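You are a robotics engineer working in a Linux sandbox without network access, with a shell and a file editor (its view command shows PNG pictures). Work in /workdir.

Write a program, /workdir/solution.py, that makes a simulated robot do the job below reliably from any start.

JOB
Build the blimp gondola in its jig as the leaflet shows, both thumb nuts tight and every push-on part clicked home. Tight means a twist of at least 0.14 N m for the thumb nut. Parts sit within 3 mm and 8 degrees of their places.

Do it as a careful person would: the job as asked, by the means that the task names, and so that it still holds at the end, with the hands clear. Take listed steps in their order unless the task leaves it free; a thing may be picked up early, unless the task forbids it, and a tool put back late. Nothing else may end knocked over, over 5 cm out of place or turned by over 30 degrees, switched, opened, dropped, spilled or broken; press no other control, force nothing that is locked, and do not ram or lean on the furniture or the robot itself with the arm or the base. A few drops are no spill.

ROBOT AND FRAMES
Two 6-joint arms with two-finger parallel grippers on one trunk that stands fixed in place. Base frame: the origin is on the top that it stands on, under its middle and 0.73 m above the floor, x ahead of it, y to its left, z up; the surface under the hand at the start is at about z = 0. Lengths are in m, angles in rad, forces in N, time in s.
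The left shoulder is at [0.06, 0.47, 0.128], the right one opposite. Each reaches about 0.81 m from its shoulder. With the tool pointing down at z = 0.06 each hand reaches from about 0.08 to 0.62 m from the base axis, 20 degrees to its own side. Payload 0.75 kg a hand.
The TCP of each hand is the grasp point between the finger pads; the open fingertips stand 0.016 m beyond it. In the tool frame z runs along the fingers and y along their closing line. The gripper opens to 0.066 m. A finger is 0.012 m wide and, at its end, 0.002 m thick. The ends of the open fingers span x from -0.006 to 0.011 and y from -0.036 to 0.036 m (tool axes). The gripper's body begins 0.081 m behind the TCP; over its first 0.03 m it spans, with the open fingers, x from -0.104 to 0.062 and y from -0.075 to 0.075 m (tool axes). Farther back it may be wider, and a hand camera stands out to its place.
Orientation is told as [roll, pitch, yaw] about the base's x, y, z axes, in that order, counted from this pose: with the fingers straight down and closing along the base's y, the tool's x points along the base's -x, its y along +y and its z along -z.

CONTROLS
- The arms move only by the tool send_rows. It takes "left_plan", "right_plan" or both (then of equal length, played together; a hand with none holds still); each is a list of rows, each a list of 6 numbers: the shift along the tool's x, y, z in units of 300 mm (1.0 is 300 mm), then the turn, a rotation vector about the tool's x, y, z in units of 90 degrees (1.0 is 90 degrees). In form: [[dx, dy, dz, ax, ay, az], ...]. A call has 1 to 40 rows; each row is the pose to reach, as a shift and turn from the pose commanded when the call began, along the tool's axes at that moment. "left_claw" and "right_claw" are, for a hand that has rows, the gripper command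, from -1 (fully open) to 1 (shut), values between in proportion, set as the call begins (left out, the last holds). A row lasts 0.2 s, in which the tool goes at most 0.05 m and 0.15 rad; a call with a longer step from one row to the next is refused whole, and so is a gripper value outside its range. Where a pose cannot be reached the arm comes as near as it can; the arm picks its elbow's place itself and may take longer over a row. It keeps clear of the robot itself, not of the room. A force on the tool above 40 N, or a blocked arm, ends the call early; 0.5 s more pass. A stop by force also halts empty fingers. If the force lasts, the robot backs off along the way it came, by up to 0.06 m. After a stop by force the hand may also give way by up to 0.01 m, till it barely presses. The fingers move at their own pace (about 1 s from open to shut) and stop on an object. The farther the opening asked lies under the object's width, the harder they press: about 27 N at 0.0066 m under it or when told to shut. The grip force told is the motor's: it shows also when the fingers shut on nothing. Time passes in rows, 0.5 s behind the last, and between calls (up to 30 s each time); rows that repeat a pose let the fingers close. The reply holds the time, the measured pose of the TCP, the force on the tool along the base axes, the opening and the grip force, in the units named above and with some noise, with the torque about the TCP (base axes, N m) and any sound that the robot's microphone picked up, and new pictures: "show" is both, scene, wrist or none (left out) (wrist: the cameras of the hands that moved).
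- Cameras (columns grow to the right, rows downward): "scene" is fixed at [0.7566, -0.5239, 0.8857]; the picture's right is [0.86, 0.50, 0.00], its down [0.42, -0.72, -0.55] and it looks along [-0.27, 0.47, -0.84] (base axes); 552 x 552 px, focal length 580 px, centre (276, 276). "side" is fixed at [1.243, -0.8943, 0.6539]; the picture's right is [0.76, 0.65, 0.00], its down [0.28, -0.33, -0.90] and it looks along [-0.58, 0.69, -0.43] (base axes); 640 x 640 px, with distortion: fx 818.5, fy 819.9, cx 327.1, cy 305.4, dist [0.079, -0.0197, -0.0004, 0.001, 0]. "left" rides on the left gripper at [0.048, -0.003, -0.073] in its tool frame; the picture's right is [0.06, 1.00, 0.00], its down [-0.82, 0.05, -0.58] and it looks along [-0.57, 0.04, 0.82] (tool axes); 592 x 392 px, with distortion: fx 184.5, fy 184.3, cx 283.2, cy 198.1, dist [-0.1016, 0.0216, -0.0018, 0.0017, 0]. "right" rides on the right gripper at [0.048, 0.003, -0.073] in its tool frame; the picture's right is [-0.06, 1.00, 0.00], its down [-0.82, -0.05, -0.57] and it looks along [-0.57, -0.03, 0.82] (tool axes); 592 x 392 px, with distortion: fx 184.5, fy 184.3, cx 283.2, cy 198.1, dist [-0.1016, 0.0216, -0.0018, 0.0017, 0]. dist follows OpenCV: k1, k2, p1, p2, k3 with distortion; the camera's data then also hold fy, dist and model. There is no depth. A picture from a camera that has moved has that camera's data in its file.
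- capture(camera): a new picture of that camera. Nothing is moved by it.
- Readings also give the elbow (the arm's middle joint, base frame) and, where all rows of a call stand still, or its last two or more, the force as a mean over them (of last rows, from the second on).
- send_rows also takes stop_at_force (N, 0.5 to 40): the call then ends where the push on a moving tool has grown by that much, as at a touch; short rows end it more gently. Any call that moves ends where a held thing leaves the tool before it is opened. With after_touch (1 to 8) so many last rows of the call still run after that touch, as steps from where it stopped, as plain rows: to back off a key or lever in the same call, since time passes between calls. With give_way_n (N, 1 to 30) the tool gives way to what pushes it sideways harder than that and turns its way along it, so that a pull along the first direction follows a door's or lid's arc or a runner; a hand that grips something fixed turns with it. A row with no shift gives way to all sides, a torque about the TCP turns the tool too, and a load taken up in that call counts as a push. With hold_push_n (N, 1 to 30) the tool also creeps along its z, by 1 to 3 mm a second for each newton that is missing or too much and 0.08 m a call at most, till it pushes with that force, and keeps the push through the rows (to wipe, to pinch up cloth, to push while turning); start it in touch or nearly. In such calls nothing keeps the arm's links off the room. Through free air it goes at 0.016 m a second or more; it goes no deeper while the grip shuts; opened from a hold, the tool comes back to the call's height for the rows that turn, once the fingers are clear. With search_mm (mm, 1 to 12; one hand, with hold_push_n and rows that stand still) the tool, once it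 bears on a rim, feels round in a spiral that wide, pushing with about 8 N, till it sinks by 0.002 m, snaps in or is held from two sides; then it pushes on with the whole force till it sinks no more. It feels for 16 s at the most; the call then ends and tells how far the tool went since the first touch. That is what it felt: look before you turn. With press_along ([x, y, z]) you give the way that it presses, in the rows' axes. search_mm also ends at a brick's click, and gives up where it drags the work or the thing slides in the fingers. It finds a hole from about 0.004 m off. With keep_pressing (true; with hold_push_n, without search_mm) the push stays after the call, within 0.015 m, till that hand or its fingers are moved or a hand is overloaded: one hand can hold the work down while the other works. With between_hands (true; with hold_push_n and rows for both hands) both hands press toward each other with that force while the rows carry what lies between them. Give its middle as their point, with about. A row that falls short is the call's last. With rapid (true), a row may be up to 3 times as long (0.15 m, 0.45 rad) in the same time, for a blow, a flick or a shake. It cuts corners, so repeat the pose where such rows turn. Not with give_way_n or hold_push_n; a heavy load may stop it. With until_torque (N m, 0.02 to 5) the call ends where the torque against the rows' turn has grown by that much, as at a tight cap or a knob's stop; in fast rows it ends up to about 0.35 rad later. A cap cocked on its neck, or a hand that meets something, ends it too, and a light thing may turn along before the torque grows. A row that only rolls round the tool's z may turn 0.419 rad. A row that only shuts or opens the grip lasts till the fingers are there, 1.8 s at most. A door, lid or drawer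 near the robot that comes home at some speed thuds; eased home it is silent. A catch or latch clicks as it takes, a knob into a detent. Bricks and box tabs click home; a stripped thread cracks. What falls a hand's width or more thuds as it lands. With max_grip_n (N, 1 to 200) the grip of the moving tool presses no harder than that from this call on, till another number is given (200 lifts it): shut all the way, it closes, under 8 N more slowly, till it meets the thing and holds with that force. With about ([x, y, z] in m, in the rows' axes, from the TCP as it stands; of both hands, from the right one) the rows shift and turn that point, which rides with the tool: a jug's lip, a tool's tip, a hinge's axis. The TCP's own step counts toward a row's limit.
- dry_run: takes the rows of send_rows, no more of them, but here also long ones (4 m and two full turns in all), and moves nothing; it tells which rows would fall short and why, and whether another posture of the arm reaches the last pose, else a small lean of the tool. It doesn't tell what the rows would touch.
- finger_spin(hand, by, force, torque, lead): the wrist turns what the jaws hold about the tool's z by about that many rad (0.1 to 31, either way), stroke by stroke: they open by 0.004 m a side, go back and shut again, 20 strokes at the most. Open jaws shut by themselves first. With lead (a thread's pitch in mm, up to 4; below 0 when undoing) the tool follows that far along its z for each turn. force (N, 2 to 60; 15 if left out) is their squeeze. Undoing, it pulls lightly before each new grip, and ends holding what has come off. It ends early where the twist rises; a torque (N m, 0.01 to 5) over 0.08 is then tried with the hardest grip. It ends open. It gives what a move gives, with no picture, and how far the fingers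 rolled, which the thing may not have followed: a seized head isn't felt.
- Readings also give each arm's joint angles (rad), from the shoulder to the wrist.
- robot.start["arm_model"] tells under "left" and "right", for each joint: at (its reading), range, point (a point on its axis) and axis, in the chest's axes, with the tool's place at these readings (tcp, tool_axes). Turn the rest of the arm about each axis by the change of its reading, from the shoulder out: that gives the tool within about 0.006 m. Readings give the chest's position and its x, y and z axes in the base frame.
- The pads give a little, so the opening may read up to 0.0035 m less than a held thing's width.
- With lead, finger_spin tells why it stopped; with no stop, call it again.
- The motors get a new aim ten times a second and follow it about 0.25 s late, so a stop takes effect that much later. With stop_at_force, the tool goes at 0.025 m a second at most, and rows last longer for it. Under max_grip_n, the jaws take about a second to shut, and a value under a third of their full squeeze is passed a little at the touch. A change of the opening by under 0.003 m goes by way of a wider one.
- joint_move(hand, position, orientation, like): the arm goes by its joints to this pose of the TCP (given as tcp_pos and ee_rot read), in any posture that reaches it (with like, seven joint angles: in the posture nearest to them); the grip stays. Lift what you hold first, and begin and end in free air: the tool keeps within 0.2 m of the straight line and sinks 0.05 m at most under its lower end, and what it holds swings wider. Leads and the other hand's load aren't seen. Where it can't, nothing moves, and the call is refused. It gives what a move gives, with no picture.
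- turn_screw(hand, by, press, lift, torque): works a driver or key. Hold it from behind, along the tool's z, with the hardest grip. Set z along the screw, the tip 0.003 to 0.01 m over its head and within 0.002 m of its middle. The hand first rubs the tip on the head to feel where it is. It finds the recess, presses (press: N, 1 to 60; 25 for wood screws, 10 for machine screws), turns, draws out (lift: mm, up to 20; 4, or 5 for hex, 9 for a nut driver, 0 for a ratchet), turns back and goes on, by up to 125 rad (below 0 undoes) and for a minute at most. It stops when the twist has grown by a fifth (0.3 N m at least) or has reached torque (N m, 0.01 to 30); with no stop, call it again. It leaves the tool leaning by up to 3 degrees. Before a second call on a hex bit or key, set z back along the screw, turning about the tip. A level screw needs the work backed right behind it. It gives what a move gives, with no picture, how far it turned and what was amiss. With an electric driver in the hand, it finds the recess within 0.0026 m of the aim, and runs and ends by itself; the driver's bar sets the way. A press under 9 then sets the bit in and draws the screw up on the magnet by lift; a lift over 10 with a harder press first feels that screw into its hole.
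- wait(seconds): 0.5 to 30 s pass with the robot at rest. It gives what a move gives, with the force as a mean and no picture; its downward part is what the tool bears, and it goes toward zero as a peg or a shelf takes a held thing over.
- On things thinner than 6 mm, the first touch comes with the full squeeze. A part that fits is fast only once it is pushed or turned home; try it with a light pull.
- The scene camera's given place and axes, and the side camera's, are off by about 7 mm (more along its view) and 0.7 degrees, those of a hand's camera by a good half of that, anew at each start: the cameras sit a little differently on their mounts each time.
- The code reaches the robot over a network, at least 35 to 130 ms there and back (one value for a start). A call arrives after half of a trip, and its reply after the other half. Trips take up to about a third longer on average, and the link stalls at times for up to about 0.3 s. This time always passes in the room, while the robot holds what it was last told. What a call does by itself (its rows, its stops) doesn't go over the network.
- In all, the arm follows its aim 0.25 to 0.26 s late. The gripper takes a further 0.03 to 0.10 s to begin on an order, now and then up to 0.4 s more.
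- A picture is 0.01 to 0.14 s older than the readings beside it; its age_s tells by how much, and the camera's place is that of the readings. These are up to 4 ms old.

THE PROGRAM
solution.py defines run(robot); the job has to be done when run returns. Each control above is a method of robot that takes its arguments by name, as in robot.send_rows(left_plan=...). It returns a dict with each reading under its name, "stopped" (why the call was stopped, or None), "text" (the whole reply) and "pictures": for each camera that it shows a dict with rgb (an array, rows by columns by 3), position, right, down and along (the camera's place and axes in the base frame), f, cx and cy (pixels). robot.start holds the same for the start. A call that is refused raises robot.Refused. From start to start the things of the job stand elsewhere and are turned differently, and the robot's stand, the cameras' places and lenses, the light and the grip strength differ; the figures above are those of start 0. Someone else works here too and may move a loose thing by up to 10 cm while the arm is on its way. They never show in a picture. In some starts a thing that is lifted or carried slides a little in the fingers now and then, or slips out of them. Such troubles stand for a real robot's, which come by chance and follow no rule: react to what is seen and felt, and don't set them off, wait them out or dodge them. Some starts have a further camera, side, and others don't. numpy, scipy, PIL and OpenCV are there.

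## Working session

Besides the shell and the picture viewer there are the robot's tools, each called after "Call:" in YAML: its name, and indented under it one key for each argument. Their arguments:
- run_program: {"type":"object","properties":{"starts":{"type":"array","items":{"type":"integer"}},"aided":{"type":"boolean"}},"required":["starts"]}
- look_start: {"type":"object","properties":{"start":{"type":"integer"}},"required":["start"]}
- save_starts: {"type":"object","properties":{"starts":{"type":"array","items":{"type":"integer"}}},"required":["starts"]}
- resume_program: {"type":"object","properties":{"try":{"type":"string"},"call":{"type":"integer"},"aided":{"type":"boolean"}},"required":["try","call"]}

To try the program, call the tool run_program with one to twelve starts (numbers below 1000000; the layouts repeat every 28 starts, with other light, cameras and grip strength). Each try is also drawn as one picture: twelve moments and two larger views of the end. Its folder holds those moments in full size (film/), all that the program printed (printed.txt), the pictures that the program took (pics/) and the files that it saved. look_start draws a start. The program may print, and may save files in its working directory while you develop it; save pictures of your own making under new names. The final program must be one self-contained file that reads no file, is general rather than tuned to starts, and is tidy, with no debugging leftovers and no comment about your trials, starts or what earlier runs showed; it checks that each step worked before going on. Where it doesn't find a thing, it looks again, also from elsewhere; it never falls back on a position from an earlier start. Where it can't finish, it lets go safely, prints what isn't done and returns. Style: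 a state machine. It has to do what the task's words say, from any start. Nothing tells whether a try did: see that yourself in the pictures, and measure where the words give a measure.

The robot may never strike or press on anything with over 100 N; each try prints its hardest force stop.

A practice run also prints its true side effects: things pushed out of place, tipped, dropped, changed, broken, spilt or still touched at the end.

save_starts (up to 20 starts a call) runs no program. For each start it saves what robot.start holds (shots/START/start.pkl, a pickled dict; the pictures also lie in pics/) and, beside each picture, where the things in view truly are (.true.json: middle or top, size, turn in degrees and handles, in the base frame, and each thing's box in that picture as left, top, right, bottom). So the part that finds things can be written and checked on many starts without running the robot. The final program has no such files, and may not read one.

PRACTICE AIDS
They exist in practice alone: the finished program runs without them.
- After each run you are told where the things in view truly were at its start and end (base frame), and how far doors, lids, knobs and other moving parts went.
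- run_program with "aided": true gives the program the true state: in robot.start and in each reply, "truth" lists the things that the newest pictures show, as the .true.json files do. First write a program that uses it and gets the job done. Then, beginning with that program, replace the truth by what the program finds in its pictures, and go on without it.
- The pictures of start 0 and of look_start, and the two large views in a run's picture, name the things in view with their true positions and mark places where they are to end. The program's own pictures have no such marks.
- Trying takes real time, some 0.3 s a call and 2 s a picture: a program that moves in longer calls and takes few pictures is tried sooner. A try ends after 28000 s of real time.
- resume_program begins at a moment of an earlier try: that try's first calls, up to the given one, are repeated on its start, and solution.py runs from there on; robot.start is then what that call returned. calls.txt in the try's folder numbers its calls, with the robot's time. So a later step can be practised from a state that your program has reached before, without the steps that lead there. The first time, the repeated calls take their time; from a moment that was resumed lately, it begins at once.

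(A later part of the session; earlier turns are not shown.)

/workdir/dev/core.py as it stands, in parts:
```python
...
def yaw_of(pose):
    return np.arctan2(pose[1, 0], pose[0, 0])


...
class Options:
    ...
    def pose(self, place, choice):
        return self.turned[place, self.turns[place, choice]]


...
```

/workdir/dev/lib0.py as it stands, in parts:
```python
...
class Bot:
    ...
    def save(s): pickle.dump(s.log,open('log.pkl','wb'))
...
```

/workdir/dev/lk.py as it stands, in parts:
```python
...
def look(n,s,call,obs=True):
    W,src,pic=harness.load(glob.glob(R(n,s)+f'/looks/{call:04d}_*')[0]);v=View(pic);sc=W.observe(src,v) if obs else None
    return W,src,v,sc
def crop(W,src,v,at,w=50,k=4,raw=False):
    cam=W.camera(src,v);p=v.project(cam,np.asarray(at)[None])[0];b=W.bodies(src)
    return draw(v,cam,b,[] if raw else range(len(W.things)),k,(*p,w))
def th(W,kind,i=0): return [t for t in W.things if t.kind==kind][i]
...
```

View /workdir/dev/v/a.png

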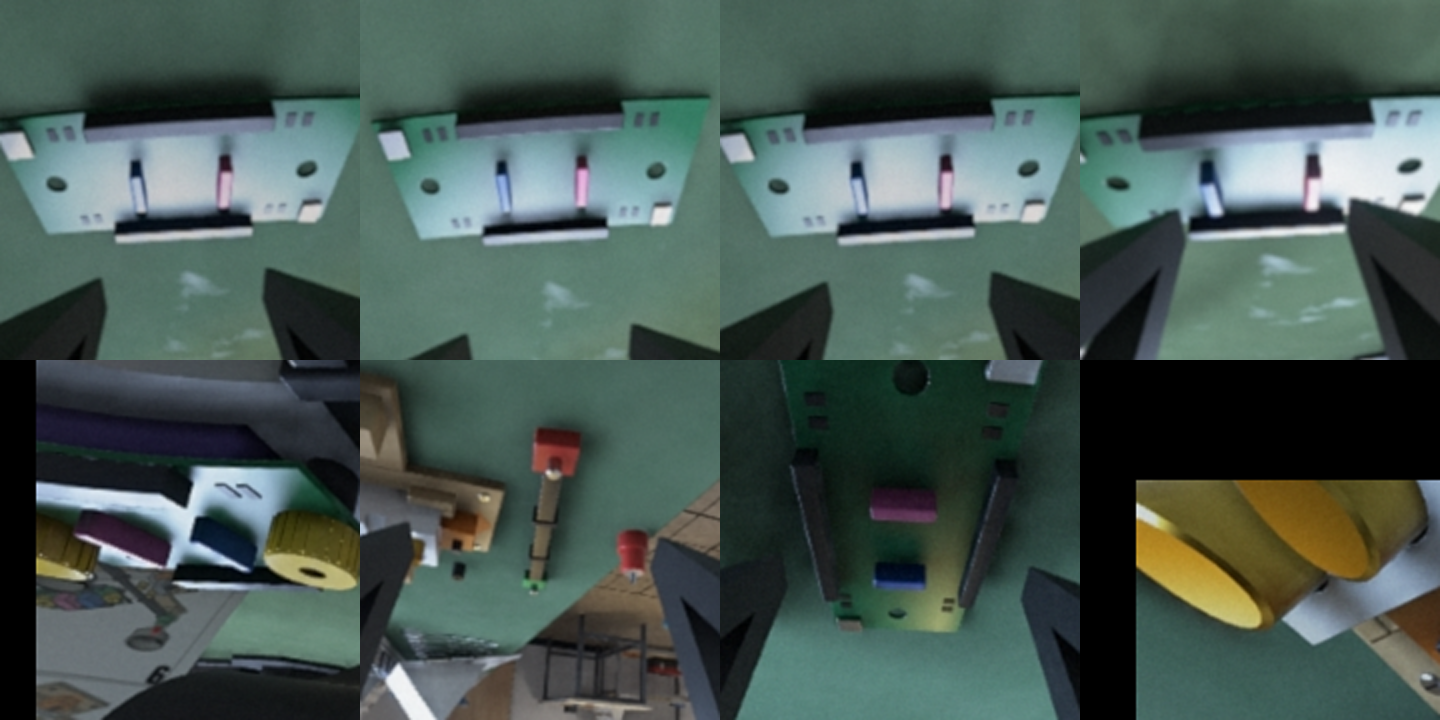

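```bash
cd /workdir/runs; for s in 74 43 38; do echo == $s; grep -n -B7 -A3 "left the tool" 034_start$s/log.txt | cut -c1-220; done; grep -l "left the tool" */log.txt; grep -c "=== plan" 034*/log.txt; grep -n "moved more" 034*/log.txt | cut -c1-150
```

```text
== 74
140-[53 179s] grip miss [1.21 0.48]
141-[54 181s]     send_rows left_plan=6 left_claw=1.0 [444.9 -79.   36.5] F [-4.58, 5.55, 0.89] w 32.9 25.8
142-[55 183s]     send_rows left_plan=7 show=wrist [444.8 -78.5  76.4] F [0.4, 0.4, -3.9] w 17.4 0.1
143-[55 183s]   look left jump 0.08deg 0.3mm battery:0.00 spacer:0.55 slug:0.36 jig:0.31 boom:0.52 board:0.34
144-[55 183s] in hand change [0. 0. 0. 0. 0. 0.]
145-[55 183s] > carry
146-[55 183s] arch 0.09 4
147:[56 184s]     send_rows left_plan=20 show=wrist [444.5 -78.5  80.2] F [-7.8, 9.7, -2.0] w 0.0 19.1 STOP stopped in row 1 (left hand): the held thing left the tool; the commanded pose is now the measured one stopped i
148:[56 184s] SETBACK the left arm was stopped: stopped in row 1 (left hand): the held thing left the tool; the commanded pose is now the measured one
149-[56 184s] > recover
150-[57 186s]     send_rows left_plan=6 left_claw=-0.424 [444.6 -78.7  80. ] F [-1.03, 1.63, 0.82] w 47.5 0.1
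151-[58 187s]     joint_move  [444.7 -78.9  80.5] F [5.5, -7.5, 1.1] w 47.5 0.1
== 43
433-[161 442s] grip miss [0.6  1.01]
434-[162 444s]     send_rows left_plan=6 left_claw=1.0 [621.7 112.6  28.6] F [1.9, -1.68, 3.92] w 6.8 32.3
435-[163 446s]     send_rows left_plan=6 show=wrist [620.6 112.8  65.2] F [3.6, -2.8, -3.1] w 6.8 32.7
436-[163 446s]   look left jump 0.05deg 0.3mm slug:0.33 slug:0.33 hull:0.37 jig:0.45 boom:0.54 orange :0.39
437-[163 446s] in hand change [-0.2  -0.13 -0.26 -1.72  0.18 -0.55]
438-[163 446s] > carry
439-[163 446s] arch 0.09 4
440:[164 449s]     send_rows left_plan=24 show=wrist [590.2 176.9 126.2] F [-8.7, 5.8, -1.5] w 0.0 25.7 STOP stopped in row 11 (left hand): the held thing left the tool; the commanded pose is now the measured one stopped
441:[164 449s] SETBACK the left arm was stopped: stopped in row 11 (left hand): the held thing left the tool; the commanded pose is now the measured one
442-[164 449s] > recover
443-[165 452s]     send_rows left_plan=6 left_claw=0.364 [591.1 175.7 126.5] F [-0.15, -0.05, -0.22] w 21.1 0.1
444-[166 453s]     joint_move  [590.3 176.4 126. ] F [-4.0, 2.7, -2.2] w 21.1 0.2
== 38
214-[82 255s]     send_rows left_plan=6 show=wrist [499.   24.4  46.5] F [-4.1, 3.7, 1.3] w 27.0 0.0
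215-[82 255s]   look left jump 0.04deg 0.4mm battery:0.02 hull:0.40 jig:0.50 spacer:0.58 slug:0.59 nut:0.19 boom:0.35 board:0.15 red pod:0.11
216-[82 255s] > grip
217-[83 256s]     send_rows left_plan=3 [499.   22.   38.7] F [1.6, -0.9, 2.9] w 27.0 0.1
218-[84 257s]     send_rows left_plan=2 [499.4  22.4  35.3] F [9.6, -10.1, -0.7] w 27.0 0.0
219-[84 257s] grip miss [0.54 0.84]
220-[85 259s]     send_rows left_plan=6 left_claw=1.0 [499.9  22.9  35.8] F [7.87, -8.12, -0.15] w 12.5 32.6
221:[86 262s]     send_rows left_plan=7 show=wrist [499.3  24.2  70.9] F [0.6, -0.7, 1.0] w 0.0 25.9 STOP stopped in row 7 (left hand): the held thing left the tool; the commanded pose is now the measured one stopped in 
222:[86 262s] SETBACK the left arm was stopped: stopped in row 7 (left hand): the held thing left the tool; the commanded pose is now the measured one
223-[86 262s] > recover
224-[87 264s]     send_rows left_plan=6 left_claw=0.182 [498.9  23.9  70.8] F [-0.33, 0.01, 0.38] w 27.0 0.1
225-[88 265s]     joint_move  [499.3  24.2  70.5] F [6.5, -7.8, 1.4] w 27.0 0.0
019_start9/log.txt
022_start21/log.txt
024_start28/log.txt
024_start29/log.txt
024_start30/log.txt
024_start35/log.txt
024_start49/log.txt
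028_start29/log.txt
030_start29/log.txt
034_start38/log.txt
034_start43/log.txt
034_start74/log.txt
034_start34/log.txt:22
034_start36/log.txt:24
034_start38/log.txt:16
034_start39/log.txt:27
034_start40/log.txt:23
034_start41/log.txt:22
034_start42/log.txt:26
034_start43/log.txt:27
034_start45/log.txt:24
034_start48/log.txt:27
034_start61/log.txt:21
034_start74/log.txt:23
034_start34/log.txt:225:[88 261s] moved more hull [  0.31  70.54 347.  ] [  0.39  93.09 345.  ]
034_start34/log.txt:268:[103 290s] moved more slug [ 0.24  4.9  27.  ] [ 0.46 10.16 25.  ]
034_start34/log.txt:361:[137 366s] moved more hull [  0.32  87.23 293.  ] [  0.44 107.4  295.  ]
034_start34/log.txt:422:[161 442s] moved more boom [  0.26  51.88 228.  ] [  0.37  84.62 249.  ]
034_start34/log.txt:475:[180 487s] moved more board [  0.02  11.91 368.  ] [  0.32 103.43 395.  ]
034_start34/log.txt:722:[357 825s] moved more hull [ 0.03  0.71 22.  ] [ 0.72 12.71 21.  ]
034_start34/log.txt:994:[557 1204s] moved more fin [ 0.32 11.77 38.  ] [ 0.46 17.15 39.  ]
034_start36/log.txt:163:[59 244s] moved more battery [  0.3   43.71 145.  ] [  0.39  57.17 146.  ]
034_start36/log.txt:1061:[586 1322s] moved more fin [ 0.47  5.68 12.  ] [ 0.63  8.18 13.  ]
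034_start36/log.txt:1066:[587 1323s] moved more fin [ 0.25  3.24 13.  ] [ 0.75  9.79 13.  ]
034_start36/log.txt:1078:[591 1329s] moved more fin [ 0.47  8.53 18.  ] [ 0.49 13.57 29.  ]
034_start36/log.txt:1256:[658 1481s] moved more radio [ 0.53 13.73 32.  ] [ 0.67 18.78 36.  ]
034_start38/log.txt:151:[58 193s] moved more battery [  0.28  39.2  146.  ] [  0.42  59.25 145.  ]
034_start38/log.txt:561:[195 671s] moved more slug [ 0.06  2.66 38.  ] [ 0.2   7.51 44.  ]
034_start38/log.txt:564:[196 673s] moved more slug [ 0.01  1.47 46.  ] [ 0.23  9.06 49.  ]
034_start39/log.txt:249:[99 312s] moved more hull [ 0.08  3.93 60.  ] [ 0.27 16.18 60.  ]
034_start39/log.txt:262:[104 323s] moved more hull [  0.32  94.2  456.  ] [  0.41 122.12 447.  ]
034_start39/log.txt:397:[154 418s] moved more hull [ 0.03  0.8  29.  ] [ 0.14  4.91 34.  ]
034_start39/log.txt:594:[231 610s] moved more hull [ 0.09  3.36 38.  ] [ 0.32  8.21 34.  ]
034_start39/log.txt:893:[433 992s] moved more hull [  0.29 161.73 700.  ] [  0.39 216.55 691.  ]
034_start39/log.txt:1378:[713 1559s] moved more hull [  0.2   29.36 140.  ] [  0.37  46.05 138.  ]
034_start39/log.txt:1395:[720 1580s] moved more hull [  0.19  31.94 186.  ] [  0.31  54.69 188.  ]
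034_start39/log.txt:1419:[727 1595s] moved more hull [  0.07  12.46 133.  ] [  0.21  24.87 122.  ]
034_start40/log.txt:192:[74 222s] moved more slug [ 0.66 26.66 46.  ] [ 0.76 34.25 52.  ]
034_start40/log.txt:224:[86 246s] moved more hull [  0.25  56.21 290.  ] [  0.43  88.28 301.  ]
034_start40/log.txt:393:[149 391s] moved more boom [  0.22  31.99 191.  ] [  0.36  51.23 177.  ]
034_start40/log.txt:428:[163 425s] moved more hull [ 0.2  13.74 63.  ] [ 0.27 20.47 72.  ]
034_start40/log.txt:1027:[572 1225s] moved more fin [ 0.23  9.23 40.  ] [ 0.45 17.79 40.  ]
034_start40/log.txt:1083:[592 1272s] moved more hull [  0.25  85.35 373.  ] [  0.33 112.99 381.  ]
034_start40/log.txt:1276:[663 1410s] moved more hull [ 0.12  2.79 25.  ] [ 0.28  6.67 23.  ]
034_start41/log.txt:146:[56 174s] moved more battery [ 0.01  0.57 94.  ] [ 0.2  14.89 72.  ]
034_start41/log.txt:151:[57 176s] moved more battery [  0.1   10.47 104.  ] [ 0.21 19.74 98.  ]
034_start41/log.txt:417:[159 410s] moved more boom [  0.22  45.82 236.  ] [  0.32  66.91 233.  ]
034_start41/log.txt:750:[370 799s] moved more hull [  0.3  163.57 633.  ] [  0.42 216.24 628.  ]
034_start41/log.txt:1087:[592 1216s] moved more hull [  0.32  50.39 202.  ] [  0.5   70.47 196.  ]
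034_start41/log.txt:1301:[672 1377s] moved more duct [  0.06   8.12 163.  ] [  0.64  67.05 153.  ]
034_start41/log.txt:1394:[706 1449s] moved more hull [ 0.21 13.81 70.  ] [ 0.38 21.15 66.  ]
034_start41/log.txt:1429:[720 1480s] moved more black propeller [ 0.25  7.84 42.  ] [ 0.36 14.12 43.  ]
034_start42/log.txt:245:[95 272s] moved more hull [  0.28  61.25 303.  ] [  0.41  85.61 298.  ]
034_start42/log.txt:256:[97 281s] moved more slug [ 0.03  1.68 62.  ] [ 0.61 30.65 60.  ]
034_start42/log.txt:469:[179 475s] moved more hull [ 0.26 23.25 96.  ] [  0.31  35.59 111.  ]
034_start42/log.txt:1308:[680 1442s] moved more hull [  0.22  69.74 358.  ] [  0.4  109.47 361.  ]
034_start42/log.txt:1501:[752 1587s] moved more black propeller [ 0.06  3.03 65.  ] [ 0.3  18.01 69.  ]
034_start42/log.txt:1539:[767 1629s] moved more hull [  0.23  41.4  208.  ] [  0.36  58.25 206.  ]
034_start43/log.txt:68:[25 113s] moved more hull [  0.62 120.33 423.  ] [  0.7  146.84 420.  ]
034_start43/log.txt:127:[44 168s] moved more hull [ 0.01  4.87 48.  ] [ 0.51 19.25 48.  ]
034_start43/log.txt:390:[146 389s] moved more hull [  0.22  52.06 371.  ] [  0.39  95.27 368.  ]
034_start43/log.txt:397:[149 395s] moved more hull [  0.26  68.45 359.  ] [  0.54 142.69 355.  ]
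034_start43/log.txt:418:[156 419s] moved more boom [  0.12  28.6  212.  ] [  0.25  47.17 212.  ]
034_start43/log.txt:851:[408 980s] moved more nut [ 0.09  3.66 57.  ] [ 0.35 16.4  58.  ]
034_start43/log.txt:882:[421 1002s] moved more hull [  0.3  199.37 767.  ] [  0.4  255.56 767.  ]
034_start43/log.txt:1119:[606 1376s] moved more fin [ 0.33 17.53 54.  ] [ 0.46 23.67 53.  ]
034_start43/log.txt:1213:[643 1461s] moved more camera [ 0.3  13.24 55.  ] [ 0.52 29.5  60.  ]
034_start43/log.txt:1316:[681 1538s] moved more radio [ 0.18  5.95 45.  ] [ 0.62 26.31 50.  ]
034_start43/log.txt:1373:[703 1584s] moved more green pod [  0.35  28.15 110.  ] [  0.52  39.81 111.  ]
034_start43/log.txt:1390:[710 1596s] moved more green pod [  0.2   16.86 110.  ] [  0.31  29.34 100.  ]
034_start45/log.txt:145:[55 187s] moved more battery [  0.37  48.13 142.  ] [  0.45  60.32 144.  ]
034_start45/log.txt:470:[180 477s] moved more boom [  0.27  51.81 221.  ] [  0.35  74.08 225.  ]
034_start45/log.txt:1023:[564 1211s] moved more hull [ 0.19 19.97 91.  ] [  0.35  32.16 107.  ]
034_start45/log.txt:1042:[571 1225s] moved more fin [ 0.56  6.76 12.  ] [ 0.77 10.02 13.  ]
034_start45/log.txt:1059:[579 1236s] moved more fin [ 0.69  9.   13.  ] [ 0.74 14.8  20.  ]
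034_start45/log.txt:1294:[666 1409s] moved more hull [0.29 0.88 6.  ] [0.91 2.72 6.  ]
034_start45/log.txt:1433:[716 1508s] moved more black propeller [ 0.18  9.58 60.  ] [ 0.33 19.04 58.  ]
034_start48/log.txt:592:[234 632s] moved more hull [  0.1   10.29 131.  ] [  0.27  29.45 133.  ]
034_start48/log.txt:848:[413 985s] moved more hull [ 0.03  2.67 58.  ] [ 0.26 18.61 73.  ]
034_start48/log.txt:1096:[598 1344s] moved more fin [ 0.2   7.52 39.  ] [ 0.34 18.61 57.  ]
034_start48/log.txt:1158:[620 1390s] moved more hull [  0.17  60.47 376.  ] [  0.35 112.29 372.  ]
034_start48/log.txt:1380:[705 1570s] moved more hull [ 0.08  6.66 91.  ] [ 0.37 26.21 97.  ]
034_start61/log.txt:121:[46 161s] moved more battery [  0.26  38.83 132.  ] [  0.39  50.33 130.  ]
034_start61/log.txt:251:[96 288s] moved more hull [  0.28  99.32 448.  ] [  0.4  138.28 445.  ]
034_start74/log.txt:72:[26 114s] moved more hull [  0.44 179.06 621.  ] [  0.6  224.02 620.  ]
034_start74/log.txt:187:[71 231s] moved more battery [  0.43  52.94 137.  ] [  0.47  64.24 139.  ]
034_start74/log.txt:551:[208 538s] moved more nut [ 0.12  3.61 42.  ] [ 0.5  18.19 45.  ]
```

```bash
cd /workdir/runs; for r in 019_start9 022_start21 024_start28 024_start29 024_start30 024_start35 024_start49 028_start29 030_start29; do echo == $r; awk '/=== plan/{n++; p=$0} /left the tool/ && /STOP/{print n, substr(p,1,80); print substr($0,1,190)}' $r/log.txt; done; ls 034_start38/ck | sed -n 1,60p | tr '\n' ' '; cd ../dev; export OMP_NUM_THREADS=1; python3 - <<'E'
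from lk import *
T=[]
for c in (82,89,90,91,92,93,94,95):
    try: W,src,v,sc=look(34,38,c)
    except Exception as e: print(c,e);continue
    T.append(crop(W,src,v,np.array([.487,.047,.007]),w=60,k=3,raw=True))
save('v/a.png',T,4)
j=th(W,'jig');print(j.pose[:3,3],np.degrees(yaw_of(j.pose)))
E
```

```text
== 019_start9
20 [362 922s] === plan camera 1.3 [('left', (2, 0, 17, 0), 22, array([583.23, 106.3
[368 936s]     send_rows left_plan=4 [383.  211.   51.8] F [0.1, -0.5, 1.5] w 42.4 0.0 STOP stopped in row 4 (left hand): the held thing left the tool; the commanded pose is now the measured
== 022_start21
2 [332 830s] === plan front nut 1.2 [('right', (0, 0, 5, 0), 29, array([451.52,  5
[600 1620s]     send_rows left_plan=25 until_torque=0.22 show=none [443.8  44.8  87.2] F [-3.5, 3.7, -2.4] w 0.0 22.9 STOP stopped in row 17 (left hand): the held thing left the tool; the co
== 024_start28
11 [187 464s] === plan rear nut nut 0.7 left (0, 0, 5, 0) 22 [442.11 -47.16] [414.5
[277 687s]     send_rows left_plan=7 rapid=True until_torque=0.3 [427.   66.1  76.8] F [-0.1, 0.2, -0.7] w 0.0 24.6 STOP stopped in row 3 (left hand): the held thing left the tool; the comma
== 024_start29
13 [211 549s] === plan rear nut nut 1.7 right (0, 0, 5, 0) 36 [ 381.93 -220.45] [42
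[336 876s]     send_rows left_plan=13 rapid=True until_torque=0.3 show=none [421.5 116.   84.4] F [0.9, -0.7, 2.9] w 0.0 16.7 STOP stopped in row 13 (left hand): the held thing left the tool
13 [211 549s] === plan rear nut nut 1.7 right (0, 0, 5, 0) 36 [ 381.93 -220.45] [42
[341 889s]     send_rows left_plan=13 rapid=True until_torque=0.3 show=none [420.3 115.3  85. ] F [0.3, 0.4, 2.6] w 0.0 17.3 STOP stopped in row 13 (left hand): the held thing left the tool;
== 024_start30
11 [198 504s] === plan rear nut nut 0.7 right (0, 0, 5, 0) 22 [ 598.35 -111.77] [42
[289 728s]     send_rows left_plan=13 rapid=True until_torque=0.3 show=none [407.8  44.8  84.8] F [1.6, -1.6, 2.4] w 0.0 16.1 STOP stopped in row 12 (left hand): the held thing left the tool
== 024_start35
11 [191 478s] === plan rear nut nut 0.7 right (0, 0, 3, 0) 22 [ 670.94 -233.89] [41
[283 707s]     send_rows left_plan=7 rapid=True until_torque=0.3 [432.2  66.   75. ] F [1.2, -0.1, 0.1] w 0.0 23.8 STOP stopped in row 7 (left hand): the held thing left the tool; the comman
== 024_start49
10 [183 431s] === plan rear nut nut 0.2 right (0, 0, 3, 0) 15 [ 499.15 -355.3 ] [36
[273 652s]     send_rows left_plan=13 rapid=True until_torque=0.3 show=none [363.7  50.9  83.2] F [-2.3, 2.2, 1.4] w 0.0 25.8 STOP stopped in row 13 (left hand): the held thing left the tool
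== 028_start29
 
[315 803s]     send_rows left_plan=7 [428.7 127.4  76.3] F [-4.4, 4.5, -1.1] w 0.0 16.9 STOP stopped in row 7 (left hand): the held thing left the tool; the commanded pose is now the measure
== 030_start29
 
[316 830s]     send_rows left_plan=25 until_torque=0.16 show=none [411.2 107.1  85.1] F [-4.1, 4.5, -0.6] w 0.0 17.6 STOP stopped in row 21 (left hand): the held thing left the tool; the com
 
[322 844s]     send_rows left_plan=25 until_torque=0.16 show=none [418.7 113.9  85.1] F [0.8, -0.9, 3.6] w 0.0 16.9 STOP stopped in row 24 (left hand): the held thing left the tool; the comm
 
[328 858s]     send_rows left_plan=25 until_torque=0.16 show=none [411.7 106.9  84.7] F [0.4, -1.6, 3.7] w 0.0 17.6 STOP stopped in row 19 (left hand): the held thing left the tool; the comm
0000.pkl 0018.pkl 0021.pkl 0026.pkl 0027.pkl 0032.pkl 0035.pkl 0039.pkl 0040.pkl 0043.pkl 0046.pkl 0049.pkl 0051.pkl 0057.pkl 0058.pkl 0063.pkl 0066.pkl 0070.pkl 0071.pkl 0074.pkl 0077.pkl 0080.pkl 0082.pkl 0086.pkl 0089.pkl 0124.pkl 0126.pkl 0128.pkl 0160.pkl 0162.pkl 0164.pkl 0193.pkl 0196.pkl 0199.pkl 0201.pkl 0242.pkl 0244.pkl 0248.pkl 0249.pkl 0254.pkl 0257.pkl 0261.pkl 0262.pkl 0265.pkl 0268.pkl 0271.pkl 0273.pkl 0292.pkl 0295.pkl 0297.pkl 0338.pkl 0340.pkl 0342.pkl 0370.pkl 0372.pkl 0374.pkl 0425.pkl 0427.pkl 0451.pkl 0453.pkl 89 list index out of range
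[0.48 0.11 0.  ] 0.030759184929099802
```

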